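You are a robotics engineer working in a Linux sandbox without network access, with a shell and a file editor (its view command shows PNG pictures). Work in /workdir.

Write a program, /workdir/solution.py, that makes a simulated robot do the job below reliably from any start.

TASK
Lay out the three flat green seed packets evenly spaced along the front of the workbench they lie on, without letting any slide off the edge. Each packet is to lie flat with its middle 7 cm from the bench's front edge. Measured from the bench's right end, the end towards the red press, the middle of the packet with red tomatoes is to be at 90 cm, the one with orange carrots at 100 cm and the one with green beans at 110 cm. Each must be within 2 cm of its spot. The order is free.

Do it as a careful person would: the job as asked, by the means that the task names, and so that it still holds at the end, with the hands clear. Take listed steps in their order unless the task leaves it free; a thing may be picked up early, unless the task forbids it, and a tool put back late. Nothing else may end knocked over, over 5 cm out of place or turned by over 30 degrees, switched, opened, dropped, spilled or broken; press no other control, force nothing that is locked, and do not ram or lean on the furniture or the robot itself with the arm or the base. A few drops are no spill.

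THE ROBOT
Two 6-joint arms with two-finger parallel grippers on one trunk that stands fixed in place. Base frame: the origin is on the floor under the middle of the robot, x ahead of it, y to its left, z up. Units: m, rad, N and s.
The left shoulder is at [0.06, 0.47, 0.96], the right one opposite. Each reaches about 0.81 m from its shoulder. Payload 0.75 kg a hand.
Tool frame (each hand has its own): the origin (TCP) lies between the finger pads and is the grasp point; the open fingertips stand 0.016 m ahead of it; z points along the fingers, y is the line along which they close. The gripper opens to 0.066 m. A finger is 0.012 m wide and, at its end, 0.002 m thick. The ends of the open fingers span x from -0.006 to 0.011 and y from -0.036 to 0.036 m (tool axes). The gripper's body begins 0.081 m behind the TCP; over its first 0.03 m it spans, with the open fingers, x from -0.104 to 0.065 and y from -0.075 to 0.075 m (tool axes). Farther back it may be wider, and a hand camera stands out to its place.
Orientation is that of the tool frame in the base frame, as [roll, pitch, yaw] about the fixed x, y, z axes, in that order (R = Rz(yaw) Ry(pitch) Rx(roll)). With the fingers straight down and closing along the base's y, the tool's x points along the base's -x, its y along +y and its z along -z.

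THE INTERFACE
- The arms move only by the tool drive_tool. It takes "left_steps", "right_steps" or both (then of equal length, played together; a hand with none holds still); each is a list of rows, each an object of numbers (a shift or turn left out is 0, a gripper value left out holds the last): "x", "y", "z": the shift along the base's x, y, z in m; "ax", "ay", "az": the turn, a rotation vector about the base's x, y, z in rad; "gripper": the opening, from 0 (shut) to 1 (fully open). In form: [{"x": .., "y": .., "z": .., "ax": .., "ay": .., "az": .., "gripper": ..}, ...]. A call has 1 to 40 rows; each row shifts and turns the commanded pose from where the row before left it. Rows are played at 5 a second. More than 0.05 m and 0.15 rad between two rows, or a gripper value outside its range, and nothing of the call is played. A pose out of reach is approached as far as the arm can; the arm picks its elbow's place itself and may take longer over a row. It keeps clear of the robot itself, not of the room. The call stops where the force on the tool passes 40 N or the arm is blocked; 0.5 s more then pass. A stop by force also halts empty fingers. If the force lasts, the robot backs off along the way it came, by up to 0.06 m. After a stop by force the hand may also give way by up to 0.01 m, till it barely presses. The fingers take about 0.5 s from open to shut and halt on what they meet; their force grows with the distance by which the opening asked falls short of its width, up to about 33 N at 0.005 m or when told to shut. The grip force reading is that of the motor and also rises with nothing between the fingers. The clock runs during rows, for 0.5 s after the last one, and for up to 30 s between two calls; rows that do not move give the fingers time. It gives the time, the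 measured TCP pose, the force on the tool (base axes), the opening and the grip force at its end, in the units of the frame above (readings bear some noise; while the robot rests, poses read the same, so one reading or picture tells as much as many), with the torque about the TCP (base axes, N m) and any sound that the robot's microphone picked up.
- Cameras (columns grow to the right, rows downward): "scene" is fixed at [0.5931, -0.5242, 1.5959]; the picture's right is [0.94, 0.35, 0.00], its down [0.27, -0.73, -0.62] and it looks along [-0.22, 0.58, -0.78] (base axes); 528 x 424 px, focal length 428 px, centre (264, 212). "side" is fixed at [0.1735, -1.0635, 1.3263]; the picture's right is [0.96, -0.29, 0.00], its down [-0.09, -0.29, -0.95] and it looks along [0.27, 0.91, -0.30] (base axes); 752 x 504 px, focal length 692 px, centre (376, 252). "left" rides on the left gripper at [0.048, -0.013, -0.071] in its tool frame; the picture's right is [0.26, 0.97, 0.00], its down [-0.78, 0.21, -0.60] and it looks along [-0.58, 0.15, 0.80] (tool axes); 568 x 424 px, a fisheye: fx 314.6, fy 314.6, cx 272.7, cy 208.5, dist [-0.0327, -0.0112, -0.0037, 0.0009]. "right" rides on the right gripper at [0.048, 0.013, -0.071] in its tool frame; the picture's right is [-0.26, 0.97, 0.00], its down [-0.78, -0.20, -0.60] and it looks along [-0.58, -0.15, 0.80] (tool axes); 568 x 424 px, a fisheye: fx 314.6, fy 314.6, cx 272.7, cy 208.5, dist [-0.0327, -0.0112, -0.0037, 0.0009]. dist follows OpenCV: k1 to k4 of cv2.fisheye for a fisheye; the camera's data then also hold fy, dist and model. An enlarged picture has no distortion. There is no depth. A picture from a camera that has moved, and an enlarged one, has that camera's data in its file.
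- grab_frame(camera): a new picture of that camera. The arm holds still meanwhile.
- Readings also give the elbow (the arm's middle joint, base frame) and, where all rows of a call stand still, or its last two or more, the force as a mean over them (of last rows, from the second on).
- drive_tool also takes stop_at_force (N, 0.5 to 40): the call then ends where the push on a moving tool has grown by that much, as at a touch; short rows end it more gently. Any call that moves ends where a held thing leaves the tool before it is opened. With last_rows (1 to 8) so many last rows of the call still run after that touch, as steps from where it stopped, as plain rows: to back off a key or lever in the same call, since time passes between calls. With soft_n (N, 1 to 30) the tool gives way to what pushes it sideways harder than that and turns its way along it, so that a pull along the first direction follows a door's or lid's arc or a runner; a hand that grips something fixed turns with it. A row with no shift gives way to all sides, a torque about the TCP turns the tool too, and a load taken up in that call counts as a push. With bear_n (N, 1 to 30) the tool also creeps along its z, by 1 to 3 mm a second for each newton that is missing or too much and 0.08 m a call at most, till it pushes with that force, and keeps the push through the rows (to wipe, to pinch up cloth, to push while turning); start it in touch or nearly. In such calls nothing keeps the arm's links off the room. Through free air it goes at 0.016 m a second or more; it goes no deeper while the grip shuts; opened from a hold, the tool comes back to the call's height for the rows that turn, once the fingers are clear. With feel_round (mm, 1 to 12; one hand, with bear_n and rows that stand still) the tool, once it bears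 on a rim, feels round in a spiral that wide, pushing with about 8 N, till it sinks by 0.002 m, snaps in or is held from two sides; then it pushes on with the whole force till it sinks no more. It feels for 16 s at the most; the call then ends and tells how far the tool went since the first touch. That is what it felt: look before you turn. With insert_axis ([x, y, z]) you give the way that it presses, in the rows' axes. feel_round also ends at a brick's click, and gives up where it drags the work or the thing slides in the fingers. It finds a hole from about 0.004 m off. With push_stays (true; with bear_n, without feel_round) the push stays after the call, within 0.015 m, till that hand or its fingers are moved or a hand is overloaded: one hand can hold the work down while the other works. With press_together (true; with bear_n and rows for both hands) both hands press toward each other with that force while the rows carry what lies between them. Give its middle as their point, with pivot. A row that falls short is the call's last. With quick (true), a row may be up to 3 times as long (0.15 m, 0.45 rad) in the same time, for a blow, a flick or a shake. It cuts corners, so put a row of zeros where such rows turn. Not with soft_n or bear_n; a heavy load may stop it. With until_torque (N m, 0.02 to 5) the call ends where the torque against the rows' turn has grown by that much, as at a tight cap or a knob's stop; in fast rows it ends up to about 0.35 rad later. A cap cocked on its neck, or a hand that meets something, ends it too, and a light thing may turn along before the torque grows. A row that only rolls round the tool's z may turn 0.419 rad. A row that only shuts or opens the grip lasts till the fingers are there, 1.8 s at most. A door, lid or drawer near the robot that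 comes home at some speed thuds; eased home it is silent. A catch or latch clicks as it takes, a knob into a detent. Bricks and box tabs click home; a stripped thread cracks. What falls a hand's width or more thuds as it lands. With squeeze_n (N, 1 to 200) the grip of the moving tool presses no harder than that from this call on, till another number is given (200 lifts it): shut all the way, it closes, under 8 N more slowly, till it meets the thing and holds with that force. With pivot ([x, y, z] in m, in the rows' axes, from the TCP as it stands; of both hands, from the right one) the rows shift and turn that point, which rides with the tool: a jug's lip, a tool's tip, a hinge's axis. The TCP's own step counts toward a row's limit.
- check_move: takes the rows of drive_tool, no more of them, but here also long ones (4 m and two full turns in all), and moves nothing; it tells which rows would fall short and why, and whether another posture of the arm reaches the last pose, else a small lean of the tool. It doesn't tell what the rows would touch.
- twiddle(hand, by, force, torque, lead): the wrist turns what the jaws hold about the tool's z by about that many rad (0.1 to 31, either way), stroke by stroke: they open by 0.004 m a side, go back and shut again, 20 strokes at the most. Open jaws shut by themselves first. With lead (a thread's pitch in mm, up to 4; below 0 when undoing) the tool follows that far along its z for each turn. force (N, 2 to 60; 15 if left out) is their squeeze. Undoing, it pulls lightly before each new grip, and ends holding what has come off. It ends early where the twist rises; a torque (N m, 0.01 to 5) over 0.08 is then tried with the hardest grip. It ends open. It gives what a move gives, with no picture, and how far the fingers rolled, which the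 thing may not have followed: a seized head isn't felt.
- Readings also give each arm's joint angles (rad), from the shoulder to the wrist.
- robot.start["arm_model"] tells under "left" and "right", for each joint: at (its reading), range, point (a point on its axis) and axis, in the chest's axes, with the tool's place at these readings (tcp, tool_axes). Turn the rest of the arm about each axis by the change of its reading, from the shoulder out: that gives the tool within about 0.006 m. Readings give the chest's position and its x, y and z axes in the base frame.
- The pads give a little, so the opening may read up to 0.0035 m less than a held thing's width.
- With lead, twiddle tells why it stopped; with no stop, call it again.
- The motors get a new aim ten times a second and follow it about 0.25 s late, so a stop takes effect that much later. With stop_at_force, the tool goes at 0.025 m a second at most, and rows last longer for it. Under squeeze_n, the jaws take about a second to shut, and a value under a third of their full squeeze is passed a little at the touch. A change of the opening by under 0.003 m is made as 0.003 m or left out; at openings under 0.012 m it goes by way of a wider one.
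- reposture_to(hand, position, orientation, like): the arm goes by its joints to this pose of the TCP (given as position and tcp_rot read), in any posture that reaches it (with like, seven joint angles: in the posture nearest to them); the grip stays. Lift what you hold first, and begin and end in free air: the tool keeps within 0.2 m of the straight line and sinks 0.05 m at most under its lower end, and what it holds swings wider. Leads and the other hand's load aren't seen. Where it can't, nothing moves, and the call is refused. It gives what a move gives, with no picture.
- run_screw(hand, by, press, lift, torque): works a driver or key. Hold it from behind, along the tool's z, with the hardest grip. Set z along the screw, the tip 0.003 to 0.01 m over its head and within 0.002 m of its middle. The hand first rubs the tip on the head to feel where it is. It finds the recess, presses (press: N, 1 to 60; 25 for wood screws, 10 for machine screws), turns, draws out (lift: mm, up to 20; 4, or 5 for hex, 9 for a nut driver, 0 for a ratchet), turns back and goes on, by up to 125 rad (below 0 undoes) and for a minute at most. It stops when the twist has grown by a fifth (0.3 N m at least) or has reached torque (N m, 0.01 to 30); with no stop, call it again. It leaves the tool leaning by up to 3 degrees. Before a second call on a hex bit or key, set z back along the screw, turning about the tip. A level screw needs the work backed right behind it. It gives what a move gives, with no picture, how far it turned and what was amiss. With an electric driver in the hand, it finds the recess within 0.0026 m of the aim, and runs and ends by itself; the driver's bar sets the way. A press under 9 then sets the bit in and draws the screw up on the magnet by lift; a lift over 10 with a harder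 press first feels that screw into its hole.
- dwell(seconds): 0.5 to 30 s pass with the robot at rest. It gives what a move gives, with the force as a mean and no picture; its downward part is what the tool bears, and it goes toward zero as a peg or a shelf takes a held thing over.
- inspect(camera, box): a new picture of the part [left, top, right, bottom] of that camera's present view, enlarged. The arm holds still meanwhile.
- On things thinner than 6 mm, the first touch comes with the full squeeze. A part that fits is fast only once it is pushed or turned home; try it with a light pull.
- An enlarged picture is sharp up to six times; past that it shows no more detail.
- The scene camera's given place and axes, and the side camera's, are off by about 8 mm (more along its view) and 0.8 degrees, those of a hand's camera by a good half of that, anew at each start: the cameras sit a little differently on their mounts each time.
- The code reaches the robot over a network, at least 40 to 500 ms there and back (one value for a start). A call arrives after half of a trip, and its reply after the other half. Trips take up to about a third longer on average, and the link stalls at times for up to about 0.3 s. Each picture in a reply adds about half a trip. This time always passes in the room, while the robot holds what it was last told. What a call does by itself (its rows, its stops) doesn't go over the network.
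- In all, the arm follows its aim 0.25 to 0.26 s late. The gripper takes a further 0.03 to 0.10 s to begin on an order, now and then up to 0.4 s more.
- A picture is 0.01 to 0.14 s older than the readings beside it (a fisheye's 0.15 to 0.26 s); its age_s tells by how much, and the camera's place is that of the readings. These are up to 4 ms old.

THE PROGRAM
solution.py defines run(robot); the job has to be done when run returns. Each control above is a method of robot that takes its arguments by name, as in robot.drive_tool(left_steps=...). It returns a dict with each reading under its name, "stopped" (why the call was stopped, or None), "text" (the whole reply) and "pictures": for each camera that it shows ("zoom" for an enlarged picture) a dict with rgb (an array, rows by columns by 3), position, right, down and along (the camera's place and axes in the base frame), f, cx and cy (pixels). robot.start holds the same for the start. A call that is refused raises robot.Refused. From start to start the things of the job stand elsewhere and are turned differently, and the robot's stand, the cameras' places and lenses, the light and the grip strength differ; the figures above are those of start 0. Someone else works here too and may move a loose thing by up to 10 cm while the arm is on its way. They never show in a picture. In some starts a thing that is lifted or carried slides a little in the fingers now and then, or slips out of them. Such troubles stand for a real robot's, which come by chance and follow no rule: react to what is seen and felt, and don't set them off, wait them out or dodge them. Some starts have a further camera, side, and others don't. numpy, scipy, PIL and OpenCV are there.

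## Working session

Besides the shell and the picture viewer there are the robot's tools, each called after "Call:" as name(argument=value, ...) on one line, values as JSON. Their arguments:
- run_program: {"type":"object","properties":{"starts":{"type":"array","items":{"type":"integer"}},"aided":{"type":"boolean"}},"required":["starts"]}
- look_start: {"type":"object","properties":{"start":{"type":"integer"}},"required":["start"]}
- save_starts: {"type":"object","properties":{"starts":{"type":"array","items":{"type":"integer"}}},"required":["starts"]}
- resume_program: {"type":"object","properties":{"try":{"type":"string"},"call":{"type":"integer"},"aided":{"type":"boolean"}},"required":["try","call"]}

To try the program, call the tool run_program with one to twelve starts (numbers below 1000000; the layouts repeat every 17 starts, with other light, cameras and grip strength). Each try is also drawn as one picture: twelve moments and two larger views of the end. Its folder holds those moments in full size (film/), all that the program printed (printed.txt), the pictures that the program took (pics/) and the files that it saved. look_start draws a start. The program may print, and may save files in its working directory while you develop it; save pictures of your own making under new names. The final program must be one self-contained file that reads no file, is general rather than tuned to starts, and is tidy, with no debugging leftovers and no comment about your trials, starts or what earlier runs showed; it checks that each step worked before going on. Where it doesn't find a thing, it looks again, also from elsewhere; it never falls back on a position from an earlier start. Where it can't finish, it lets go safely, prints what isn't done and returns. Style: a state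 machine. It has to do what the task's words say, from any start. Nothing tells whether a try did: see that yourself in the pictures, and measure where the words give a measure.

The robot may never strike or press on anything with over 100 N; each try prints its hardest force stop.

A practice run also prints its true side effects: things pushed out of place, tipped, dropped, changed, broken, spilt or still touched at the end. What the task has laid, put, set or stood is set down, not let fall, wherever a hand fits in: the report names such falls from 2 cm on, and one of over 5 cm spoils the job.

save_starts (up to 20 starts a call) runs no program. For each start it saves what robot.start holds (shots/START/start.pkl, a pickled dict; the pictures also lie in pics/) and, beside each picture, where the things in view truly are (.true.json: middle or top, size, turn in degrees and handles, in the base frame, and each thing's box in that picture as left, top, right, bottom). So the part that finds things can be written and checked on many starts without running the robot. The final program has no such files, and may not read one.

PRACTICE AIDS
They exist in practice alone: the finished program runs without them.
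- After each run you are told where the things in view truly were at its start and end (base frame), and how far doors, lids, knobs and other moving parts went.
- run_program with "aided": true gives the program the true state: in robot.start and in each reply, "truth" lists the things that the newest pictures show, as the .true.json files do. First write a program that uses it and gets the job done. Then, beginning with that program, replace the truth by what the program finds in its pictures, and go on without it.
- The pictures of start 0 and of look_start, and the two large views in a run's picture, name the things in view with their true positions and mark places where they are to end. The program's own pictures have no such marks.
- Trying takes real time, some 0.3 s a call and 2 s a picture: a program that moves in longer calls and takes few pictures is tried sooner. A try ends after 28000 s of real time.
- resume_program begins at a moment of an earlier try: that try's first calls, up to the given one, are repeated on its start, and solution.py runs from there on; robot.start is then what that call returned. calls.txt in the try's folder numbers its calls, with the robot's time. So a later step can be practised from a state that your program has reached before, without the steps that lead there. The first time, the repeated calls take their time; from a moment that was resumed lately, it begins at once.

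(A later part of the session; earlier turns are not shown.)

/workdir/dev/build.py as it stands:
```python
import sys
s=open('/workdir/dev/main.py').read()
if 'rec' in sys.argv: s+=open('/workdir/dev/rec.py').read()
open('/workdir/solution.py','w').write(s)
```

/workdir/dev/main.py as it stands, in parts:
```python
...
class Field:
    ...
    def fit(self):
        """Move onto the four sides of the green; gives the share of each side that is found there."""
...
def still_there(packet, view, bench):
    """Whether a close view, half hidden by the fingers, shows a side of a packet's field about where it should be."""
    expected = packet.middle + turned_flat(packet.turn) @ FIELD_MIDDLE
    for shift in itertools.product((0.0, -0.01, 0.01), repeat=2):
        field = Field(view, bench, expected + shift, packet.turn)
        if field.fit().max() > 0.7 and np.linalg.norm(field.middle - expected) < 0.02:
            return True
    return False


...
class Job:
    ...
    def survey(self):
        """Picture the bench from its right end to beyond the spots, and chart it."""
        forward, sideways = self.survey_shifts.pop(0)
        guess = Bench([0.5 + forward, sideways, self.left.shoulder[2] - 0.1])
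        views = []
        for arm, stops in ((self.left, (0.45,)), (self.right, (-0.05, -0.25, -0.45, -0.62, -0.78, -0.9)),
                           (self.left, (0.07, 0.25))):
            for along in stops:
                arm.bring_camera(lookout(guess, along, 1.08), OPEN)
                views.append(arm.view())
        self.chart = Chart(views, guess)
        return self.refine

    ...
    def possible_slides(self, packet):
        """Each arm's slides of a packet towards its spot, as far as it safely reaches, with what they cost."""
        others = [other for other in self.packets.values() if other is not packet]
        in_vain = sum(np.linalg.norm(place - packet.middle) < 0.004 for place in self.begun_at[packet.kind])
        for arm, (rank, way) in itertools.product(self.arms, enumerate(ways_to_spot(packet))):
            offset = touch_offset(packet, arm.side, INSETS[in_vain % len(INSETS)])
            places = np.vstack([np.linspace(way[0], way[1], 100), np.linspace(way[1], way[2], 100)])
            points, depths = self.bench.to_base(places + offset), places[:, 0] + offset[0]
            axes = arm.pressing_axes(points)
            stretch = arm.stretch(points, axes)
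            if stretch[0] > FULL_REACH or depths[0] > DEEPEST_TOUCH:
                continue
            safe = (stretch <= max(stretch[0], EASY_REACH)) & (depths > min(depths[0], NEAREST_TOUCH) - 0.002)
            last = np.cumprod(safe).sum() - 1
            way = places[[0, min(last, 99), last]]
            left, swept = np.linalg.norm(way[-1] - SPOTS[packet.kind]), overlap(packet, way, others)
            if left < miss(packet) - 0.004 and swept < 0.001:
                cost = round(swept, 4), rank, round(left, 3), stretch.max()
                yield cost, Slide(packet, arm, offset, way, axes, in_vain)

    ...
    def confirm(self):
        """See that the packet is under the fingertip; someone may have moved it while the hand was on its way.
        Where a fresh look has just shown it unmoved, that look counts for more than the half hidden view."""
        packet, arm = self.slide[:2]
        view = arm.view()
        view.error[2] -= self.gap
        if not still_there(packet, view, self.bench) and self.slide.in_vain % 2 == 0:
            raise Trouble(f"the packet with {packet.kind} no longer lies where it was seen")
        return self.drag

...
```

View /tmp/t.png

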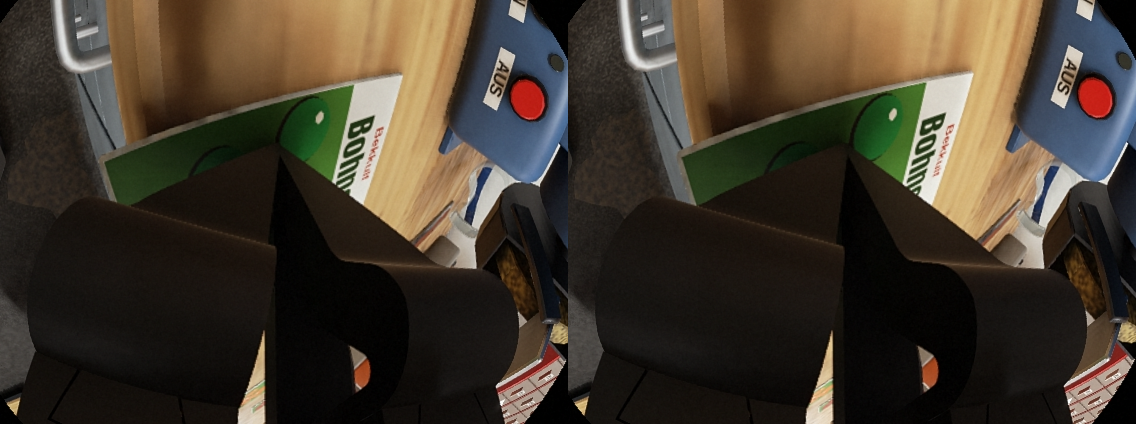

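```bash
cd /workdir && python3 - <<'E'
s=open('dev/main.py').read()
def rep(a,b):
    global s
    assert s.count(a)==1,a
    s=s.replace(a,b)
rep("if field.fit().max() > 0.7 and","if field.fit().max() > 0.6 and")
rep("np.linalg.norm(place - packet.middle) < 0.004 for","np.linalg.norm(place - packet.middle) < 0.008 for")
rep("no longer lies where it was seen","is not seen under the fingertip")
rep('''        """Picture the bench from its right end to beyond the spots, and chart it."""
''','''        """Picture the bench from its right end to beyond the spots, and chart it.
        The guess, a bench within reach and a little below the shoulders, only aims the cameras."""
''')
open('dev/main.py','w').write(s)
E
python3 dev/build.py && cmp solution.py dev/main.py && awk 'length>120' solution.py; grep -n 'open(\|pickle\|truth\|import \|print(' solution.py; sed -n 165,235p solution.py; sed -n '/^class Job/,$p' solution.py
```

```text
8:import itertools
9:from collections import namedtuple
11:import cv2
12:import numpy as np
13:from scipy.linalg import block_diag
14:from scipy.optimize import least_squares
15:from scipy.spatial.transform import Rotation
651:                print(f"Trouble: {trouble}.")
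826:                print(f"Not done: the packet with {kind} was not found.")
829:                print(f"{verdict}: the packet with {kind} is seen {miss(packet) * 1000:.0f} mm from its spot.")
# The bench's board

def disc(radius):
    return cv2.getStructuringElement(cv2.MORPH_ELLIPSE, (2 * radius + 1,) * 2)


def yellowness(rgb):
    """How yellow colours are, as a share of the wood among them; grey and red things stay far below 1."""
    excess = rgb[..., 1] - rgb[..., 2]
    return excess / np.percentile(np.r_[excess[excess > 15], 15], 75)


def bare_wood(top):
    """The large stretches of bare wood in a top view."""
    rgb = cv2.GaussianBlur(top.rgb, (0, 0), 1.0)
    red, green, blue = np.moveaxis(rgb, -1, 0)
    wood = (yellowness(rgb) > 0.45) & (green - blue < 1.5 * (red - blue))
    wood = cv2.morphologyEx(wood.astype(np.uint8), cv2.MORPH_OPEN, disc(round(0.01 / top.pixel)))
    _, labels, stats, _ = cv2.connectedComponentsWithStats(wood)
    return (labels > 0) & (stats[labels, cv2.CC_STAT_AREA] * top.pixel**2 > 0.003)


def border_cells(rows, seen, red, steepest):
    """Cells on the straight line along which the wood begins, given roughly by a row for each column."""
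    columns = np.arange(len(rows))
    inside = (rows > 8) & (rows < len(red) - 8) & seen[rows - 8, columns]
    rows, columns = rows[inside], columns[inside]
    if len(rows) < 24:
        return np.zeros((0, 2))
    near = rows[:, None] + np.arange(-5, 6)
    rise = np.maximum(np.diff(red[near, columns[:, None]], axis=1), 0)
    rise = np.maximum(rise - 0.5 * rise.max(1, keepdims=True), 0) + 1e-9
    rows = (rise * (near[:, 1:] - 0.5)).sum(1) / rise.sum(1)
    best = np.zeros(len(rows), bool)
    for i, j in itertools.combinations(np.linspace(0, len(rows) - 1, 24).astype(int), 2):
        slope = (rows[j] - rows[i]) / (columns[j] - columns[i])
        fits = np.abs(rows[i] + slope * (columns - columns[i]) - rows) < 1.5
        if abs(slope) < steepest and fits.sum() > best.sum():
            best = fits
    return np.stack([rows, columns], -1)[best]


def thinned(cells, count):
    return np.array([part.mean(0) for part in np.array_split(cells, count)])


def find_front(view, bench, depths):
    """Rays to the lower edge of the board's front."""
    top = TopView(view, bench, depths, 0.0015)
    cells = border_cells(bare_wood(top).argmax(0), top.seen, top.rgb[..., 0], 0.35)
    if len(cells) * top.pixel < 0.15:
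        return np.zeros((0, 3))
    return top.rays(thinned(cells, 12))


def find_end(view, bench):
    """Rays to the board's right end: a line to the right of the camera, all along which yellow sets in."""
    top = TopView(view, bench, (0.0, 0.16), 0.0015, 0.4)
    yellow = yellowness(top.rgb)
    rise = np.percentile((yellow[:, 8:] - yellow[:, :-8]) * top.seen[:, :-8], 25, axis=0)
    rise = np.convolve(rise, np.ones(7) / 7, "same")[:len(rise) // 2]
    cells = border_cells(np.full(len(yellow), rise.argmax() + 4), top.seen.T, top.rgb[..., 0].T, 0.2)[:, ::-1]
    if rise.max() < 0.2 or len(cells) * top.pixel < 0.08:
        return np.zeros((0, 3))
    return top.rays(thinned(cells, 6))


class Grain(TopView):
    """A top view of the fine pattern of the bare wood."""

    def __init__(self, view, bench):
class Job:
    """The state machine: each state does its step, checks it and returns the next state."""

    def __init__(self, robot):
        self.robot = robot
        self.left, self.right = self.arms = Arm(robot, "left"), Arm(robot, "right")
        self.survey_shifts = [(0.0, 0.0), (0.04, -0.08), (-0.06, 0.08)]
        self.chart = self.slide = None
        self.packets = {}
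        self.begun_at = {kind: [] for kind in SPOTS}  # where a packet lay before each of its slides
        self.troubles = 0

    def run(self):
        state = self.survey
        while state:
            try:
                state = state()
            except (Trouble, self.robot.Refused) as trouble:
                print(f"Trouble: {trouble}.")
                state = self.recover

    @property
    def bench(self):
        return self.chart.bench

    @property
    def gap(self):
        """How far the sliding fingertip is above the packets."""
        return self.bench.from_base(self.slide.arm.fingertip)[2] - PACKET_THICKNESS

    def recover(self):
        """Get the hand off the bench and begin again from a fresh look."""
        self.troubles += 1
        if self.troubles > MOST_TROUBLES + 3:
            return self.report
        if self.slide:
            return self.lift
        if self.chart:
            return self.look
        return self.survey if self.survey_shifts else self.report

    def survey(self):
        """Picture the bench from its right end to beyond the spots, and chart it.
        The guess, a bench within reach and a little below the shoulders, only aims the cameras."""
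        forward, sideways = self.survey_shifts.pop(0)
        guess = Bench([0.5 + forward, sideways, self.left.shoulder[2] - 0.1])
        views = []
        for arm, stops in ((self.left, (0.45,)), (self.right, (-0.05, -0.25, -0.45, -0.62, -0.78, -0.9)),
                           (self.left, (0.07, 0.25))):
            for along in stops:
                arm.bring_camera(lookout(guess, along, 1.08), OPEN)
                views.append(arm.view())
        self.chart = Chart(views, guess)
        return self.refine

    def refine(self):
        """Add nearer views to the chart, which tell the board's upper edge from its lower one."""
        views = [grain.view for grain in self.chart.grains]
        for arm, along in ((self.right, 0.2), (self.right, 0.8), (self.left, 1.2)):
            arm.bring_camera(lookout(self.bench, along, 0.98, back=0.12, up=0.22), OPEN)
            views.append(arm.view())
        self.chart = Chart(views, self.bench)
        return self.look

    def watch(self, arm, distance):
        """Note the packets that a hand sees from this far to its side of the middle spot."""
        arm.bring_camera(lookout(self.bench, SPOTS["carrots"][1] + arm.side * distance, 1.18), SHUT)
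        view = arm.view()
        self.chart.locate(view)
        for packet in find_packets(view, self.bench):
            if packet.kind not in self.packets or packet.doubt < self.packets[packet.kind].doubt:
                self.packets[packet.kind] = packet

    def look(self):
        """With both hands clear of the bench, see where the packets lie now."""
        self.packets = {}
        for arm in self.arms:
            self.watch(arm, 0.17)
        return self.plan if len(self.packets) == len(SPOTS) else self.search

    def search(self):
        """Look from other places for the packets that were not seen."""
        for distance, arm in itertools.product((0.3, 0.45, 0.08), self.arms):
            if len(self.packets) < len(SPOTS):
                self.watch(arm, distance)
                if distance < 0.17:
                    self.watch(arm, 0.17)
        return self.plan

    def possible_slides(self, packet):
        """Each arm's slides of a packet towards its spot, as far as it safely reaches, with what they cost."""
        others = [other for other in self.packets.values() if other is not packet]
        in_vain = sum(np.linalg.norm(place - packet.middle) < 0.008 for place in self.begun_at[packet.kind])
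        for arm, (rank, way) in itertools.product(self.arms, enumerate(ways_to_spot(packet))):
            offset = touch_offset(packet, arm.side, INSETS[in_vain % len(INSETS)])
            places = np.vstack([np.linspace(way[0], way[1], 100), np.linspace(way[1], way[2], 100)])
            points, depths = self.bench.to_base(places + offset), places[:, 0] + offset[0]
            axes = arm.pressing_axes(points)
            stretch = arm.stretch(points, axes)
            if stretch[0] > FULL_REACH or depths[0] > DEEPEST_TOUCH:
                continue
            safe = (stretch <= max(stretch[0], EASY_REACH)) & (depths > min(depths[0], NEAREST_TOUCH) - 0.002)
            last = np.cumprod(safe).sum() - 1
            way = places[[0, min(last, 99), last]]
            left, swept = np.linalg.norm(way[-1] - SPOTS[packet.kind]), overlap(packet, way, others)
            if left < miss(packet) - 0.004 and swept < 0.001:
                cost = round(swept, 4), rank, round(left, 3), stretch.max()
                yield cost, Slide(packet, arm, offset, way, axes, in_vain)

    def plan(self):
        """Choose the best slide for a packet that is off its spot."""
        choices = []
        for kind, packet in self.packets.items():
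            slides = len(self.begun_at[kind])
            if slides < MOST_SLIDES and miss(packet) > (AIMED_MISS if slides < 4 else 2 * AIMED_MISS):
                choices += self.possible_slides(packet)
        if not choices or self.troubles >= MOST_TROUBLES:
            return self.report
        _, self.slide = min(choices, key=lambda choice: choice[0])
        self.begun_at[self.slide.packet.kind].append(self.slide.packet.middle)
        return self.approach

    def approach(self):
        """Bring the shut fingertip in from the front, low down, till it is just above where it is to press."""
        packet, arm, offset, _, axes, _ = self.slide
        point = self.bench.to_base(packet.middle + offset)
        for back, up, pace in ((0.11, 0.075, 0.04), (0.04, 0.04, 0.015), (0.0, 0.02, 0.008)):
            arm.bring_fingertip(point + [0, 0, up] - back * unit(axes[:, 2] * [1, 1, 0]), axes, pace=pace)
        if arm.creep_to(point) > 0.008:
            raise Trouble("the hand does not get over the packet")
        return self.press

    def press(self):
        """Lower the fingertip till it no longer follows, which is how the touch shows."""
        arm = self.slide.arm
        first_gap, first_held_up = self.gap, arm.held_up
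        while self.gap > first_gap - 0.002:
            if arm.held_up > first_held_up + 0.035:
                raise Trouble("the hand does not come down")
            arm.swing(-0.004)
        by_friction = arm.held_up
        while arm.held_up < by_friction + PRESS_DEPTH:
            if self.gap < -0.02:
                raise Trouble("the fingertip finds nothing to press on")
            arm.swing(-0.004)
        if self.gap > 0.015:
            raise Trouble("the hand is held up above the packet")
        return self.confirm

    def confirm(self):
        """See that the packet is under the fingertip; someone may have moved it while the hand was on its way.
        Where a fresh look has just shown it unmoved, that look counts for more than the half hidden view."""
        packet, arm = self.slide[:2]
        view = arm.view()
        view.error[2] -= self.gap
        if not still_there(packet, view, self.bench) and self.slide.in_vain % 2 == 0:
            raise Trouble(f"the packet with {packet.kind} is not seen under the fingertip")
        return self.drag

    def drag(self):
        """Slide the packet in short stretches, steering by the readings and keeping the push the same."""
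        arm = self.slide.arm
        push, goal = arm.held_up, arm.fingertip
        for leg in np.diff(self.bench.to_base(self.slide.way), axis=0):
            count = int(np.ceil(np.linalg.norm(leg) / 0.05))
            for _ in range(count):
                goal = goal + leg / count
                arm.shift([*(goal - arm.fingertip)[:2], arm.held_up - push], pace=0.01)
                if np.linalg.norm((goal - arm.fingertip)[:2]) > 0.025:
                    raise Trouble("the fingertip is held back")
        arm.creep_to(goal)
        return self.lift

    def lift(self):
        """Come out from under the machines, lift the fingertip off, and draw back only once it is clear."""
        arm = self.slide.arm
        under = self.bench.from_base(arm.fingertip)[0] - OPEN_DEPTH
        if under > 0.003:
            arm.shift(-under * self.bench.axes[:, 0], pace=0.01)
        for rise in (0.045, 0.015, 0.015, 0.015):
            if self.gap < 0.015:
                arm.swing(rise)
        if self.gap < 0.015:
            raise Trouble("the fingertip does not lift")
        arm.shift([0, 0, 0.02] - 0.10 * unit(self.slide.axes[:, 2] * [1, 1, 0]), pace=0.03)
        self.slide = None
        return self.look

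    def report(self):
        """Tell how each packet was last seen to lie."""
        for kind in SPOTS:
            packet = self.packets.get(kind)
            if packet is None:
                print(f"Not done: the packet with {kind} was not found.")
            else:
                verdict = "Done" if miss(packet) < ALLOWED_MISS else "Not done"
                print(f"{verdict}: the packet with {kind} is seen {miss(packet) * 1000:.0f} mm from its spot.")


def run(robot):
    Job(robot).run()
```

Call:
run_program(starts=[85012,102031,119050,136053,153072,170091,187110,204120,221146,238166,255177,272196])

```text
start 85012: the program ran to its end; ended at 141 s after 93 calls; force stops 0; side effects: none; picture: runs/020_start85012/film.png
truly, at the start (base frame, m): seed packet middle [0.541, -0.09, 0.861], turned -90.0 degrees; machine bench top [0.55, -0.02, 0.86], turned -90.0 degrees; seed packet middle [0.57, -0.2, 0.861], turned -90.0 degrees; seed packet middle [0.532, 0.249, 0.861], turned -90.0 degrees; wire wheel shield middle [0.617, 0.15, 1.105], turned to -0.0 degrees (shut 0.0, open 80.0); arbor press ram middle [0.69, -0.74, 1.096], slid to -0.0 (shut 0.0, open 0.067); bench grinder stop button middle [0.648, 0.27, 0.91], slid to -0.0 (shut 0.0, open 0.003); pressed bearing middle [0.61, -0.9, 0.91], slid to 0.0 (shut 0.0, open 0.011); bearing housing middle [0.61, -0.9, 0.882], turned -90.0 degrees; bench grinder start button middle [0.648, 0.33, 0.91], slid to -0.0 (shut 0.0, open 0.003); wire wheel middle [0.73, 0.15, 1.01], turned to 0.0 degrees (shut 0.0, open 360.0)
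truly, at the end (base frame, m): seed packet middle [0.551, -0.019, 0.861], turned -90.0 degrees; machine bench top [0.55, -0.02, 0.86], turned -90.0 degrees; seed packet middle [0.55, -0.117, 0.861], turned -90.0 degrees; seed packet middle [0.551, 0.076, 0.861], turned -89.0 degrees; wire wheel shield middle [0.617, 0.15, 1.105], turned to -0.0 degrees (shut 0.0, open 80.0); bench grinder stop button middle [0.648, 0.27, 0.91], slid to -0.0 (shut 0.0, open 0.003); wire wheel middle [0.73, 0.15, 1.01], turned to 0.0 degrees (shut 0.0, open 360.0); bench grinder start button middle [0.648, 0.33, 0.91], slid to -0.0 (shut 0.0, open 0.003); sanding disc middle [0.78, -0.24, 1.05], turned to 0.0 degrees (shut 0.0, open 360.0); grinding wheel shield middle [0.662, 0.45, 1.159], turned to 80.0 degrees (shut 0.0, open 80.0)
truly, parts that move: wire wheel shield turns from 0 (shut) to 80 (open) degrees: -0 at the start, -0 to -0 on the way, -0 at the end; arbor press ram slides from 0 (shut) to 67 (open) mm: -0 at the start, -0 to -0 on the way, -0 at the end; bench grinder stop button slides from 0 (shut) to 3 (open) mm: -0 at the start, -0 to -0 on the way, -0 at the end; pressed bearing slides from 0 (shut) to 11 (open) mm: 0 at the start, 0 to 0 on the way, 0 at the end; bench grinder start button slides from 0 (shut) to 3 (open) mm: -0 at the start, -0 to -0 on the way, -0 at the end; wire wheel turns from 0 (shut) to 360 (open) degrees: 0 at the start, 0 to 0 on the way, 0 at the end; grinding wheel shield turns from 0 (shut) to 80 (open) degrees: 80 at the start, 80 to 80 on the way, 80 at the end; nail slides from 0 (shut) to 23 (open) mm: 0 at the start, 0 to 0 on the way, 0 at the end
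Done: the packet with tomatoes is seen 3 mm from its spot.
Done: the packet with carrots is seen 1 mm from its spot.
Done: the packet with beans is seen 3 mm from its spot.

start 102031: the program ran to its end; ended at 150 s after 99 calls; force stops 0; side effects: none; picture: runs/020_start102031/film.png
truly, at the start (base frame, m): seed packet middle [0.585, -0.073, 0.861], turned -90.0 degrees; machine bench top [0.55, 0.03, 0.86], turned -90.0 degrees; seed packet middle [0.535, -0.158, 0.861], turned -90.0 degrees; seed packet middle [0.55, 0.275, 0.861], turned -90.0 degrees; wire wheel shield middle [0.617, 0.2, 1.105], turned to -0.0 degrees (shut 0.0, open 80.0); bench grinder stop button middle [0.648, 0.32, 0.91], slid to -0.0 (shut 0.0, open 0.003); pressed bearing middle [0.61, -0.85, 0.91], slid to 0.0 (shut 0.0, open 0.011); bench grinder start button middle [0.648, 0.38, 0.91], slid to -0.0 (shut 0.0, open 0.003); bearing housing middle [0.61, -0.85, 0.882], turned -90.0 degrees; wire wheel middle [0.73, 0.2, 1.01], turned to 0.0 degrees (shut 0.0, open 360.0); arbor press ram middle [0.69, -0.69, 1.096], slid to -0.0 (shut 0.0, open 0.067); grinding wheel shield middle [0.663, 0.5, 1.159], turned to 80.0 degrees (shut 0.0, open 80.0); grinding wheel middle [0.73, 0.5, 1.01], turned to 0.0 degrees (shut 0.0, open 360.0); machine bench top right drawer middle [0.685, -0.645, 0.737], slid to 0.0 (shut 0.0, open 0.424)
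truly, at the end (base frame, m): seed packet middle [0.55, 0.033, 0.861], turned -89.0 degrees; machine bench top [0.55, 0.03, 0.86], turned -90.0 degrees; seed packet middle [0.55, -0.066, 0.861], turned -88.0 degrees; seed packet middle [0.547, 0.131, 0.861], turned -91.0 degrees; wire wheel shield middle [0.617, 0.2, 1.105], turned to -0.0 degrees (shut 0.0, open 80.0); bench grinder stop button middle [0.648, 0.32, 0.91], slid to -0.0 (shut 0.0, open 0.003); wire wheel middle [0.73, 0.2, 1.01], turned to 0.0 degrees (shut 0.0, open 360.0); bench grinder start button middle [0.648, 0.38, 0.91], slid to -0.0 (shut 0.0, open 0.003); grinding wheel shield middle [0.663, 0.5, 1.159], turned to 80.0 degrees (shut 0.0, open 80.0)
truly, parts that move: wire wheel shield turns from 0 (shut) to 80 (open) degrees: -0 at the start, -0 to -0 on the way, -0 at the end; bench grinder stop button slides from 0 (shut) to 3 (open) mm: -0 at the start, -0 to -0 on the way, -0 at the end; pressed bearing slides from 0 (shut) to 11 (open) mm: 0 at the start, 0 to 0 on the way, 0 at the end; bench grinder start button slides from 0 (shut) to 3 (open) mm: -0 at the start, -0 to -0 on the way, -0 at the end; wire wheel turns from 0 (shut) to 360 (open) degrees: 0 at the start, 0 to 0 on the way, 0 at the end; arbor press ram slides from 0 (shut) to 67 (open) mm: -0 at the start, -0 to -0 on the way, -0 at the end; grinding wheel shield turns from 0 (shut) to 80 (open) degrees: 80 at the start, 80 to 80 on the way, 80 at the end; grinding wheel turns from 0 (shut) to 360 (open) degrees: 0 at the start, 0 to 0 on the way, 0 at the end
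Done: the packet with tomatoes is seen 3 mm from its spot.
Done: the packet with carrots is seen 2 mm from its spot.
Done: the packet with beans is seen 2 mm from its spot.

start 119050: the program ran to its end; ended at 135 s after 95 calls; force stops 0; side effects: none; picture: runs/020_start119050/film.png
truly, at the start (base frame, m): seed packet middle [0.558, -0.08, 0.861], turned -90.0 degrees; machine bench top [0.55, -0.02, 0.86], turned -90.0 degrees; seed packet middle [0.542, -0.318, 0.861], turned -90.0 degrees; seed packet middle [0.588, 0.233, 0.861], turned -90.0 degrees; wire wheel shield middle [0.617, 0.15, 1.105], turned to -0.0 degrees (shut 0.0, open 80.0)
truly, at the end (base frame, m): seed packet middle [0.55, -0.015, 0.861], turned -90.0 degrees; machine bench top [0.55, -0.02, 0.86], turned -90.0 degrees; seed packet middle [0.551, -0.118, 0.861], turned -90.0 degrees; seed packet middle [0.55, 0.077, 0.861], turned -91.0 degrees; wire wheel shield middle [0.617, 0.15, 1.105], turned to -0.0 degrees (shut 0.0, open 80.0); bench grinder stop button middle [0.648, 0.27, 0.91], slid to -0.0 (shut 0.0, open 0.003); wire wheel middle [0.73, 0.15, 1.01], turned to 0.0 degrees (shut 0.0, open 360.0); bench grinder start button middle [0.648, 0.33, 0.91], slid to -0.0 (shut 0.0, open 0.003); sanding disc middle [0.78, -0.24, 1.05], turned to 0.0 degrees (shut 0.0, open 360.0); grinding wheel shield middle [0.662, 0.45, 1.159], turned to 80.0 degrees (shut 0.0, open 80.0)
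truly, parts that move: wire wheel shield turns from 0 (shut) to 80 (open) degrees: -0 at the start, -0 to -0 on the way, -0 at the end; grinding wheel shield turns from 0 (shut) to 80 (open) degrees: 80 at the start, 80 to 80 on the way, 80 at the end; nail slides from 0 (shut) to 23 (open) mm: 0 at the start, 0 to 0 on the way, 0 at the end; bench grinder start button slides from 0 (shut) to 3 (open) mm: -0 at the start, -0 to -0 on the way, -0 at the end; grinding wheel turns from 0 (shut) to 360 (open) degrees: 0 at the start, 0 to 0 on the way, 0 at the end; bench grinder stop button slides from 0 (shut) to 3 (open) mm: -0 at the start, -0 to -0 on the way, -0 at the end; wire wheel turns from 0 (shut) to 360 (open) degrees: 0 at the start, 0 to 0 on the way, 0 at the end; sanding disc turns from 0 (shut) to 360 (open) degrees: 0 at the start, 0 to 0 on the way, 0 at the end
Done: the packet with tomatoes is seen 3 mm from its spot.
Done: the packet with carrots is seen 4 mm from its spot.
Done: the packet with beans is seen 3 mm from its spot.

start 136053: the program ran to its end; ended at 197 s after 141 calls; force stops 0; side effects: none; picture: runs/020_start136053/film.png
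truly, at the start (base frame, m): seed packet middle [0.581, -0.009, 0.861], turned -90.0 degrees; machine bench top [0.55, 0.08, 0.86], turned -90.0 degrees; seed packet middle [0.562, -0.217, 0.861], turned -90.0 degrees; seed packet middle [0.526, 0.337, 0.861], turned -90.0 degrees; wire wheel shield middle [0.617, 0.25, 1.105], turned to -0.0 degrees (shut 0.0, open 80.0); disc sander power switch middle [0.723, -0.23, 0.889], turned to -9.0 degrees (shut -9.0, open 9.0); sanding disc middle [0.78, -0.14, 1.05], turned to 0.0 degrees (shut 0.0, open 360.0)
truly, at the end (base frame, m): seed packet middle [0.549, 0.084, 0.861], turned -90.0 degrees; machine bench top [0.55, 0.08, 0.86], turned -90.0 degrees; seed packet middle [0.548, -0.017, 0.861], turned -88.0 degrees; seed packet middle [0.549, 0.179, 0.861], turned -90.0 degrees; wire wheel shield middle [0.617, 0.25, 1.105], turned to -0.0 degrees (shut 0.0, open 80.0); bench grinder stop button middle [0.648, 0.37, 0.91], slid to -0.0 (shut 0.0, open 0.003); wire wheel middle [0.73, 0.25, 1.01], turned to 0.0 degrees (shut 0.0, open 360.0); bench grinder start button middle [0.648, 0.43, 0.91], slid to -0.0 (shut 0.0, open 0.003); grinding wheel shield middle [0.662, 0.55, 1.159], turned to 80.0 degrees (shut 0.0, open 80.0); sanding disc middle [0.78, -0.14, 1.05], turned to 0.0 degrees (shut 0.0, open 360.0)
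truly, parts that move: wire wheel shield turns from 0 (shut) to 80 (open) degrees: -0 at the start, -0 to -0 on the way, -0 at the end; disc sander power switch turns from -9 (shut) to 9 (open) degrees: -9 at the start, -9 to -9 on the way, -9 at the end; sanding disc turns from 0 (shut) to 360 (open) degrees: 0 at the start, 0 to 0 on the way, 0 at the end; grinding wheel shield turns from 0 (shut) to 80 (open) degrees: 80 at the start, 80 to 80 on the way, 80 at the end; bench grinder start button slides from 0 (shut) to 3 (open) mm: -0 at the start, -0 to -0 on the way, -0 at the end; bench grinder stop button slides from 0 (shut) to 3 (open) mm: -0 at the start, -0 to -0 on the way, -0 at the end; nail slides from 0 (shut) to 23 (open) mm: 0 at the start, 0 to 0 on the way, 0 at the end; wire wheel turns from 0 (shut) to 360 (open) degrees: 0 at the start, 0 to 0 on the way, 0 at the end
Trouble: the packet with tomatoes is not seen under the fingertip.
Done: the packet with tomatoes is seen 2 mm from its spot.
Done: the packet with carrots is seen 3 mm from its spot.
Done: the packet with beans is seen 2 mm from its spot.

start 153072: the program ran to its end; ended at 168 s after 99 calls; force stops 0; side effects: none; picture: runs/020_start153072/film.png
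truly, at the start (base frame, m): seed packet middle [0.547, -0.142, 0.861], turned -90.0 degrees; machine bench top [0.55, -0.02, 0.86], turned -90.0 degrees; seed packet middle [0.563, -0.383, 0.861], turned -90.0 degrees; seed packet middle [0.531, 0.211, 0.861], turned -90.0 degrees; wire wheel shield middle [0.617, 0.15, 1.105], turned to -0.0 degrees (shut 0.0, open 80.0); bench grinder stop button middle [0.648, 0.27, 0.91], slid to -0.0 (shut 0.0, open 0.003); wire wheel middle [0.73, 0.15, 1.01], turned to 0.0 degrees (shut 0.0, open 360.0); bench grinder start button middle [0.648, 0.33, 0.91], slid to -0.0 (shut 0.0, open 0.003)
truly, at the end (base frame, m): seed packet middle [0.55, -0.019, 0.861], turned -89.0 degrees; machine bench top [0.55, -0.02, 0.86], turned -90.0 degrees; seed packet middle [0.55, -0.119, 0.861], turned -87.0 degrees; seed packet middle [0.548, 0.075, 0.861], turned -90.0 degrees; wire wheel shield middle [0.617, 0.15, 1.105], turned to -0.0 degrees (shut 0.0, open 80.0); bench grinder stop button middle [0.648, 0.27, 0.91], slid to -0.0 (shut 0.0, open 0.003); wire wheel middle [0.73, 0.15, 1.01], turned to 0.0 degrees (shut 0.0, open 360.0); bench grinder start button middle [0.648, 0.33, 0.91], slid to -0.0 (shut 0.0, open 0.003); grinding wheel shield middle [0.662, 0.45, 1.159], turned to 80.0 degrees (shut 0.0, open 80.0); sanding disc middle [0.78, -0.24, 1.05], turned to 0.0 degrees (shut 0.0, open 360.0)
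truly, parts that move: wire wheel shield turns from 0 (shut) to 80 (open) degrees: -0 at the start, -0 to -0 on the way, -0 at the end; bench grinder stop button slides from 0 (shut) to 3 (open) mm: -0 at the start, -0 to -0 on the way, -0 at the end; wire wheel turns from 0 (shut) to 360 (open) degrees: 0 at the start, 0 to 0 on the way, 0 at the end; bench grinder start button slides from 0 (shut) to 3 (open) mm: -0 at the start, -0 to -0 on the way, -0 at the end; grinding wheel shield turns from 0 (shut) to 80 (open) degrees: 80 at the start, 80 to 80 on the way, 80 at the end; grinding wheel turns from 0 (shut) to 360 (open) degrees: 0 at the start, 0 to 0 on the way, 0 at the end; nail slides from 0 (shut) to 23 (open) mm: 0 at the start, 0 to 0 on the way, 0 at the end; disc sander power switch turns from -9 (shut) to 9 (open) degrees: -9 at the start, -9 to -9 on the way, -9 at the end
Done: the packet with tomatoes is seen 3 mm from its spot.
Done: the packet with carrots is seen 3 mm from its spot.
Done: the packet with beans is seen 3 mm from its spot.

start 170091: the program ran to its end; ended at 166 s after 102 calls; force stops 0; side effects: none; picture: runs/020_start170091/film.png
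truly, at the start (base frame, m): seed packet middle [0.546, -0.011, 0.861], turned -90.0 degrees; machine bench top [0.55, 0.08, 0.86], turned -90.0 degrees; seed packet middle [0.532, -0.239, 0.861], turned -90.0 degrees; seed packet middle [0.572, 0.345, 0.861], turned -90.0 degrees; wire wheel shield middle [0.617, 0.25, 1.105], turned to -0.0 degrees (shut 0.0, open 80.0); pressed bearing middle [0.61, -0.8, 0.91], slid to 0.0 (shut 0.0, open 0.011); bearing housing middle [0.61, -0.8, 0.882], turned -90.0 degrees; arbor press ram middle [0.69, -0.64, 1.096], slid to -0.0 (shut 0.0, open 0.067); bench grinder stop button middle [0.648, 0.37, 0.91], slid to -0.0 (shut 0.0, open 0.003); bench grinder start button middle [0.648, 0.43, 0.91], slid to -0.0 (shut 0.0, open 0.003); wire wheel middle [0.73, 0.25, 1.01], turned to 0.0 degrees (shut 0.0, open 360.0); machine bench top right drawer middle [0.685, -0.595, 0.737], slid to 0.0 (shut 0.0, open 0.424)
truly, at the end (base frame, m): seed packet middle [0.549, 0.082, 0.861], turned -88.0 degrees; machine bench top [0.55, 0.08, 0.86], turned -90.0 degrees; seed packet middle [0.545, -0.019, 0.861], turned -90.0 degrees; seed packet middle [0.547, 0.18, 0.861], turned -91.0 degrees; wire wheel shield middle [0.617, 0.25, 1.105], turned to -0.0 degrees (shut 0.0, open 80.0); bench grinder stop button middle [0.648, 0.37, 0.91], slid to -0.0 (shut 0.0, open 0.003); wire wheel middle [0.73, 0.25, 1.01], turned to 0.0 degrees (shut 0.0, open 360.0); bench grinder start button middle [0.648, 0.43, 0.91], slid to -0.0 (shut 0.0, open 0.003); grinding wheel shield middle [0.662, 0.55, 1.159], turned to 80.0 degrees (shut 0.0, open 80.0); sanding disc middle [0.78, -0.14, 1.05], turned to 0.0 degrees (shut 0.0, open 360.0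)
truly, parts that move: wire wheel shield turns from 0 (shut) to 80 (open) degrees: -0 at the start, -0 to -0 on the way, -0 at the end; pressed bearing slides from 0 (shut) to 11 (open) mm: 0 at the start, 0 to 0 on the way, 0 at the end; arbor press ram slides from 0 (shut) to 67 (open) mm: -0 at the start, -0 to -0 on the way, -0 at the end; bench grinder stop button slides from 0 (shut) to 3 (open) mm: -0 at the start, -0 to -0 on the way, -0 at the end; bench grinder start button slides from 0 (shut) to 3 (open) mm: -0 at the start, -0 to -0 on the way, -0 at the end; wire wheel turns from 0 (shut) to 360 (open) degrees: 0 at the start, 0 to 0 on the way, 0 at the end; machine bench top right drawer slides from 0 (shut) to 424 (open) mm: 0 at the start, 0 to 0 on the way, 0 at the end; grinding wheel shield turns from 0 (shut) to 80 (open) degrees: 80 at the start, 80 to 80 on the way, 80 at the end
Done: the packet with tomatoes is seen 4 mm from its spot.
Done: the packet with carrots is seen 2 mm from its spot.
Done: the packet with beans is seen 2 mm from its spot.

start 187110: the program ran to its end; ended at 149 s after 101 calls; force stops 0; side effects: none; picture: runs/020_start187110/film.png
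truly, at the start (base frame, m): seed packet middle [0.532, -0.017, 0.861], turned -90.0 degrees; machine bench top [0.55, 0.08, 0.86], turned -90.0 degrees; seed packet middle [0.552, -0.188, 0.861], turned -90.0 degrees; seed packet middle [0.531, 0.348, 0.861], turned -90.0 degrees; wire wheel shield middle [0.617, 0.25, 1.105], turned to -0.0 degrees (shut 0.0, open 80.0); disc sander power switch middle [0.723, -0.23, 0.889], turned to -9.0 degrees (shut -9.0, open 9.0); sanding disc middle [0.78, -0.14, 1.05], turned to 0.0 degrees (shut 0.0, open 360.0); bench grinder stop button middle [0.648, 0.37, 0.91], slid to -0.0 (shut 0.0, open 0.003); wire wheel middle [0.73, 0.25, 1.01], turned to 0.0 degrees (shut 0.0, open 360.0)
truly, at the end (base frame, m): seed packet middle [0.551, 0.081, 0.861], turned -90.0 degrees; machine bench top [0.55, 0.08, 0.86], turned -90.0 degrees; seed packet middle [0.552, -0.02, 0.861], turned -89.0 degrees; seed packet middle [0.55, 0.177, 0.861], turned -90.0 degrees; wire wheel shield middle [0.617, 0.25, 1.105], turned to -0.0 degrees (shut 0.0, open 80.0); bench grinder stop button middle [0.648, 0.37, 0.91], slid to -0.0 (shut 0.0, open 0.003); wire wheel middle [0.73, 0.25, 1.01], turned to 0.0 degrees (shut 0.0, open 360.0); bench grinder start button middle [0.648, 0.43, 0.91], slid to -0.0 (shut 0.0, open 0.003); sanding disc middle [0.78, -0.14, 1.05], turned to 0.0 degrees (shut 0.0, open 360.0); grinding wheel shield middle [0.662, 0.55, 1.159], turned to 80.0 degrees (shut 0.0, open 80.0)
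truly, parts that move: wire wheel shield turns from 0 (shut) to 80 (open) degrees: -0 at the start, -0 to -0 on the way, -0 at the end; disc sander power switch turns from -9 (shut) to 9 (open) degrees: -9 at the start, -9 to -9 on the way, -9 at the end; sanding disc turns from 0 (shut) to 360 (open) degrees: 0 at the start, 0 to 0 on the way, 0 at the end; bench grinder stop button slides from 0 (shut) to 3 (open) mm: -0 at the start, -0 to -0 on the way, -0 at the end; wire wheel turns from 0 (shut) to 360 (open) degrees: 0 at the start, 0 to 0 on the way, 0 at the end; grinding wheel shield turns from 0 (shut) to 80 (open) degrees: 80 at the start, 80 to 80 on the way, 80 at the end; bench grinder start button slides from 0 (shut) to 3 (open) mm: -0 at the start, -0 to -0 on the way, -0 at the end; nail slides from 0 (shut) to 23 (open) mm: 0 at the start, 0 to 0 on the way, 0 at the end
Done: the packet with tomatoes is seen 3 mm from its spot.
Done: the packet with carrots is seen 3 mm from its spot.
Done: the packet with beans is seen 1 mm from its spot.

start 204120: the program ran to its end; ended at 157 s after 99 calls; force stops 0; side effects: none; picture: runs/020_start204120/film.png
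truly, at the start (base frame, m): seed packet middle [0.544, -0.04, 0.861], turned -90.0 degrees; machine bench top [0.55, 0.08, 0.86], turned -90.0 degrees; seed packet middle [0.559, -0.191, 0.861], turned -90.0 degrees; seed packet middle [0.588, 0.346, 0.861], turned -90.0 degrees; wire wheel shield middle [0.617, 0.25, 1.105], turned to -0.0 degrees (shut 0.0, open 80.0); bench grinder stop button middle [0.648, 0.37, 0.91], slid to -0.0 (shut 0.0, open 0.003); wire wheel middle [0.73, 0.25, 1.01], turned to 0.0 degrees (shut 0.0, open 360.0); bench grinder start button middle [0.648, 0.43, 0.91], slid to -0.0 (shut 0.0, open 0.003); angle bracket middle [0.801, 0.12, 0.883], turned 0.0 degrees
truly, at the end (base frame, m): seed packet middle [0.552, 0.084, 0.861], turned -89.0 degrees; machine bench top [0.55, 0.08, 0.86], turned -90.0 degrees; seed packet middle [0.547, -0.02, 0.861], turned -89.0 degrees; seed packet middle [0.549, 0.177, 0.861], turned -91.0 degrees; wire wheel shield middle [0.617, 0.25, 1.105], turned to -0.0 degrees (shut 0.0, open 80.0); bench grinder stop button middle [0.648, 0.37, 0.91], slid to -0.0 (shut 0.0, open 0.003); wire wheel middle [0.73, 0.25, 1.01], turned to 0.0 degrees (shut 0.0, open 360.0); bench grinder start button middle [0.648, 0.43, 0.91], slid to -0.0 (shut 0.0, open 0.003); sanding disc middle [0.78, -0.14, 1.05], turned to 0.0 degrees (shut 0.0, open 360.0)
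truly, parts that move: wire wheel shield turns from 0 (shut) to 80 (open) degrees: -0 at the start, -0 to -0 on the way, -0 at the end; bench grinder stop button slides from 0 (shut) to 3 (open) mm: -0 at the start, -0 to -0 on the way, -0 at the end; wire wheel turns from 0 (shut) to 360 (open) degrees: 0 at the start, 0 to 0 on the way, 0 at the end; bench grinder start button slides from 0 (shut) to 3 (open) mm: -0 at the start, -0 to -0 on the way, -0 at the end; grinding wheel shield turns from 0 (shut) to 80 (open) degrees: 80 at the start, 80 to 80 on the way, 80 at the end; nail slides from 0 (shut) to 23 (open) mm: 0 at the start, 0 to 0 on the way, 0 at the end; grinding wheel turns from 0 (shut) to 360 (open) degrees: 0 at the start, 0 to 0 on the way, 0 at the end; sanding disc turns from 0 (shut) to 360 (open) degrees: 0 at the start, 0 to 0 on the way, 0 at the end
Done: the packet with tomatoes is seen 3 mm from its spot.
Done: the packet with carrots is seen 5 mm from its spot.
Done: the packet with beans is seen 3 mm from its spot.

start 221146: the program ran to its end; ended at 135 s after 96 calls; force stops 0; side effects: none; picture: runs/020_start221146/film.png
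truly, at the start (base frame, m): seed packet middle [0.596, -0.107, 0.861], turned -90.0 degrees; machine bench top [0.6, -0.02, 0.86], turned -90.0 degrees; seed packet middle [0.585, -0.2, 0.861], turned -90.0 degrees; seed packet middle [0.589, 0.215, 0.861], turned -90.0 degrees; wire wheel shield middle [0.667, 0.15, 1.105], turned to -0.0 degrees (shut 0.0, open 80.0); bench grinder stop button middle [0.698, 0.27, 0.91], slid to -0.0 (shut 0.0, open 0.003); bench grinder start button middle [0.698, 0.33, 0.91], slid to -0.0 (shut 0.0, open 0.003)
truly, at the end (base frame, m): seed packet middle [0.599, -0.018, 0.861], turned -89.0 degrees; machine bench top [0.6, -0.02, 0.86], turned -90.0 degrees; seed packet middle [0.6, -0.117, 0.861], turned -90.0 degrees; seed packet middle [0.601, 0.077, 0.861], turned -90.0 degrees; wire wheel shield middle [0.667, 0.15, 1.105], turned to -0.0 degrees (shut 0.0, open 80.0); bench grinder stop button middle [0.698, 0.27, 0.91], slid to -0.0 (shut 0.0, open 0.003); wire wheel middle [0.78, 0.15, 1.01], turned to 0.0 degrees (shut 0.0, open 360.0); bench grinder start button middle [0.698, 0.33, 0.91], slid to -0.0 (shut 0.0, open 0.003); sanding disc middle [0.83, -0.24, 1.05], turned to 0.0 degrees (shut 0.0, open 360.0); grinding wheel shield middle [0.712, 0.45, 1.159], turned to 80.0 degrees (shut 0.0, open 80.0)
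truly, parts that move: wire wheel shield turns from 0 (shut) to 80 (open) degrees: -0 at the start, -0 to -0 on the way, -0 at the end; bench grinder stop button slides from 0 (shut) to 3 (open) mm: -0 at the start, -0 to -0 on the way, -0 at the end; bench grinder start button slides from 0 (shut) to 3 (open) mm: -0 at the start, -0 to -0 on the way, -0 at the end; nail slides from 0 (shut) to 23 (open) mm: 0 at the start, 0 to 0 on the way, 0 at the end; grinding wheel shield turns from 0 (shut) to 80 (open) degrees: 80 at the start, 80 to 80 on the way, 80 at the end; grinding wheel turns from 0 (shut) to 360 (open) degrees: 0 at the start, 0 to 0 on the way, 0 at the end; arbor press ram slides from 0 (shut) to 67 (open) mm: -0 at the start, -0 to -0 on the way, -0 at the end; pressed bearing slides from 0 (shut) to 11 (open) mm: 0 at the start, 0 to 0 on the way, 0 at the end
Done: the packet with tomatoes is seen 3 mm from its spot.
Done: the packet with carrots is seen 2 mm from its spot.
Done: the packet with beans is seen 3 mm from its spot.

start 238166: the program ran to its end; ended at 183 s after 129 calls; force stops 0; side effects: none; picture: runs/020_start238166/film.png
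truly, at the start (base frame, m): seed packet middle [0.602, -0.153, 0.861], turned -90.0 degrees; machine bench top [0.6, -0.02, 0.86], turned -90.0 degrees; seed packet middle [0.626, -0.35, 0.861], turned -90.0 degrees; seed packet middle [0.647, 0.227, 0.861], turned -90.0 degrees; wire wheel shield middle [0.667, 0.15, 1.105], turned to -0.0 degrees (shut 0.0, open 80.0); bench grinder stop button middle [0.698, 0.27, 0.91], slid to -0.0 (shut 0.0, open 0.003); bench grinder start button middle [0.698, 0.33, 0.91], slid to -0.0 (shut 0.0, open 0.003); wire wheel middle [0.78, 0.15, 1.01], turned to 0.0 degrees (shut 0.0, open 360.0)
truly, at the end (base frame, m): seed packet middle [0.599, -0.017, 0.861], turned -89.0 degrees; machine bench top [0.6, -0.02, 0.86], turned -90.0 degrees; seed packet middle [0.603, -0.123, 0.861], turned -88.0 degrees; seed packet middle [0.598, 0.077, 0.861], turned -91.0 degrees; wire wheel shield middle [0.667, 0.15, 1.105], turned to -0.0 degrees (shut 0.0, open 80.0); bench grinder stop button middle [0.698, 0.27, 0.91], slid to -0.0 (shut 0.0, open 0.003); wire wheel middle [0.78, 0.15, 1.01], turned to 0.0 degrees (shut 0.0, open 360.0); bench grinder start button middle [0.698, 0.33, 0.91], slid to -0.0 (shut 0.0, open 0.003); sanding disc middle [0.83, -0.24, 1.05], turned to 0.0 degrees (shut 0.0, open 360.0); grinding wheel shield middle [0.712, 0.45, 1.159], turned to 80.0 degrees (shut 0.0, open 80.0)
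truly, parts that move: wire wheel shield turns from 0 (shut) to 80 (open) degrees: -0 at the start, -0 to -0 on the way, -0 at the end; bench grinder stop button slides from 0 (shut) to 3 (open) mm: -0 at the start, -0 to -0 on the way, -0 at the end; bench grinder start button slides from 0 (shut) to 3 (open) mm: -0 at the start, -0 to -0 on the way, -0 at the end; wire wheel turns from 0 (shut) to 360 (open) degrees: 0 at the start, 0 to 0 on the way, 0 at the end; nail slides from 0 (shut) to 23 (open) mm: 0 at the start, 0 to 0 on the way, 0 at the end; grinding wheel shield turns from 0 (shut) to 80 (open) degrees: 80 at the start, 80 to 80 on the way, 80 at the end; grinding wheel turns from 0 (shut) to 360 (open) degrees: 0 at the start, 0 to 0 on the way, 0 at the end; arbor press ram slides from 0 (shut) to 67 (open) mm: -0 at the start, -0 to -0 on the way, -0 at the end
Done: the packet with tomatoes is seen 4 mm from its spot.
Done: the packet with carrots is seen 4 mm from its spot.
Done: the packet with beans is seen 3 mm from its spot.

start 255177: the program ran to its end; ended at 159 s after 101 calls; force stops 0; side effects: none; picture: runs/020_start255177/film.png
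truly, at the start (base frame, m): seed packet middle [0.58, -0.167, 0.861], turned -90.0 degrees; machine bench top [0.55, -0.02, 0.86], turned -90.0 degrees; seed packet middle [0.554, -0.338, 0.861], turned -90.0 degrees; seed packet middle [0.557, 0.212, 0.861], turned -90.0 degrees; wire wheel shield middle [0.617, 0.15, 1.105], turned to -0.0 degrees (shut 0.0, open 80.0); bench grinder stop button middle [0.648, 0.27, 0.91], slid to -0.0 (shut 0.0, open 0.003); bench grinder start button middle [0.648, 0.33, 0.91], slid to -0.0 (shut 0.0, open 0.003); wire wheel middle [0.73, 0.15, 1.01], turned to 0.0 degrees (shut 0.0, open 360.0)
truly, at the end (base frame, m): seed packet middle [0.55, -0.02, 0.861], turned -89.0 degrees; machine bench top [0.55, -0.02, 0.86], turned -90.0 degrees; seed packet middle [0.547, -0.118, 0.861], turned -89.0 degrees; seed packet middle [0.55, 0.076, 0.861], turned -91.0 degrees; wire wheel shield middle [0.617, 0.15, 1.105], turned to -0.0 degrees (shut 0.0, open 80.0); bench grinder stop button middle [0.648, 0.27, 0.91], slid to -0.0 (shut 0.0, open 0.003); wire wheel middle [0.73, 0.15, 1.01], turned to 0.0 degrees (shut 0.0, open 360.0); bench grinder start button middle [0.648, 0.33, 0.91], slid to -0.0 (shut 0.0, open 0.003); grinding wheel shield middle [0.662, 0.45, 1.159], turned to 80.0 degrees (shut 0.0, open 80.0); sanding disc middle [0.78, -0.24, 1.05], turned to 0.0 degrees (shut 0.0, open 360.0)
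truly, parts that move: wire wheel shield turns from 0 (shut) to 80 (open) degrees: -0 at the start, -0 to -0 on the way, -0 at the end; bench grinder stop button slides from 0 (shut) to 3 (open) mm: -0 at the start, -0 to -0 on the way, -0 at the end; bench grinder start button slides from 0 (shut) to 3 (open) mm: -0 at the start, -0 to -0 on the way, -0 at the end; wire wheel turns from 0 (shut) to 360 (open) degrees: 0 at the start, 0 to 0 on the way, 0 at the end; grinding wheel shield turns from 0 (shut) to 80 (open) degrees: 80 at the start, 80 to 80 on the way, 80 at the end; grinding wheel turns from 0 (shut) to 360 (open) degrees: 0 at the start, 0 to 0 on the way, 0 at the end; nail slides from 0 (shut) to 23 (open) mm: 0 at the start, 0 to 0 on the way, 0 at the end; sanding disc turns from 0 (shut) to 360 (open) degrees: 0 at the start, 0 to 0 on the way, 0 at the end
Done: the packet with tomatoes is seen 4 mm from its spot.
Done: the packet with carrots is seen 2 mm from its spot.
Done: the packet with beans is seen 2 mm from its spot.

start 272196: the program ran to its end; ended at 169 s after 115 calls; force stops 0; side effects: none; picture: runs/020_start272196/film.png
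truly, at the start (base frame, m): seed packet middle [0.54, -0.095, 0.861], turned -90.0 degrees; machine bench top [0.55, -0.02, 0.86], turned -90.0 degrees; seed packet middle [0.571, -0.262, 0.861], turned -90.0 degrees; seed packet middle [0.522, 0.224, 0.861], turned -90.0 degrees; wire wheel shield middle [0.617, 0.15, 1.105], turned to -0.0 degrees (shut 0.0, open 80.0); bench grinder stop button middle [0.648, 0.27, 0.91], slid to -0.0 (shut 0.0, open 0.003)
truly, at the end (base frame, m): seed packet middle [0.549, -0.021, 0.861], turned -90.0 degrees; machine bench top [0.55, -0.02, 0.86], turned -90.0 degrees; seed packet middle [0.549, -0.119, 0.861], turned -88.0 degrees; seed packet middle [0.548, 0.076, 0.861], turned -88.0 degrees; wire wheel shield middle [0.617, 0.15, 1.105], turned to -0.0 degrees (shut 0.0, open 80.0); bench grinder stop button middle [0.648, 0.27, 0.91], slid to -0.0 (shut 0.0, open 0.003); wire wheel middle [0.73, 0.15, 1.01], turned to 0.0 degrees (shut 0.0, open 360.0); bench grinder start button middle [0.648, 0.33, 0.91], slid to -0.0 (shut 0.0, open 0.003); grinding wheel shield middle [0.662, 0.45, 1.159], turned to 80.0 degrees (shut 0.0, open 80.0); sanding disc middle [0.78, -0.24, 1.05], turned to 0.0 degrees (shut 0.0, open 360.0)
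truly, parts that move: wire wheel shield turns from 0 (shut) to 80 (open) degrees: -0 at the start, -0 to -0 on the way, -0 at the end; bench grinder stop button slides from 0 (shut) to 3 (open) mm: -0 at the start, -0 to -0 on the way, -0 at the end; grinding wheel shield turns from 0 (shut) to 80 (open) degrees: 80 at the start, 80 to 80 on the way, 80 at the end; nail slides from 0 (shut) to 23 (open) mm: 0 at the start, 0 to 0 on the way, 0 at the end; bench grinder start button slides from 0 (shut) to 3 (open) mm: -0 at the start, -0 to -0 on the way, -0 at the end; grinding wheel turns from 0 (shut) to 360 (open) degrees: 0 at the start, 0 to 0 on the way, 0 at the end; wire wheel turns from 0 (shut) to 360 (open) degrees: 0 at the start, 0 to 0 on the way, 0 at the end; sanding disc turns from 0 (shut) to 360 (open) degrees: 0 at the start, 0 to 0 on the way, 0 at the end
Trouble: the packet with beans is not seen under the fingertip.
Done: the packet with tomatoes is seen 3 mm from its spot.
Done: the packet with carrots is seen 1 mm from its spot.
Done: the packet with beans is seen 3 mm from its spot.
```

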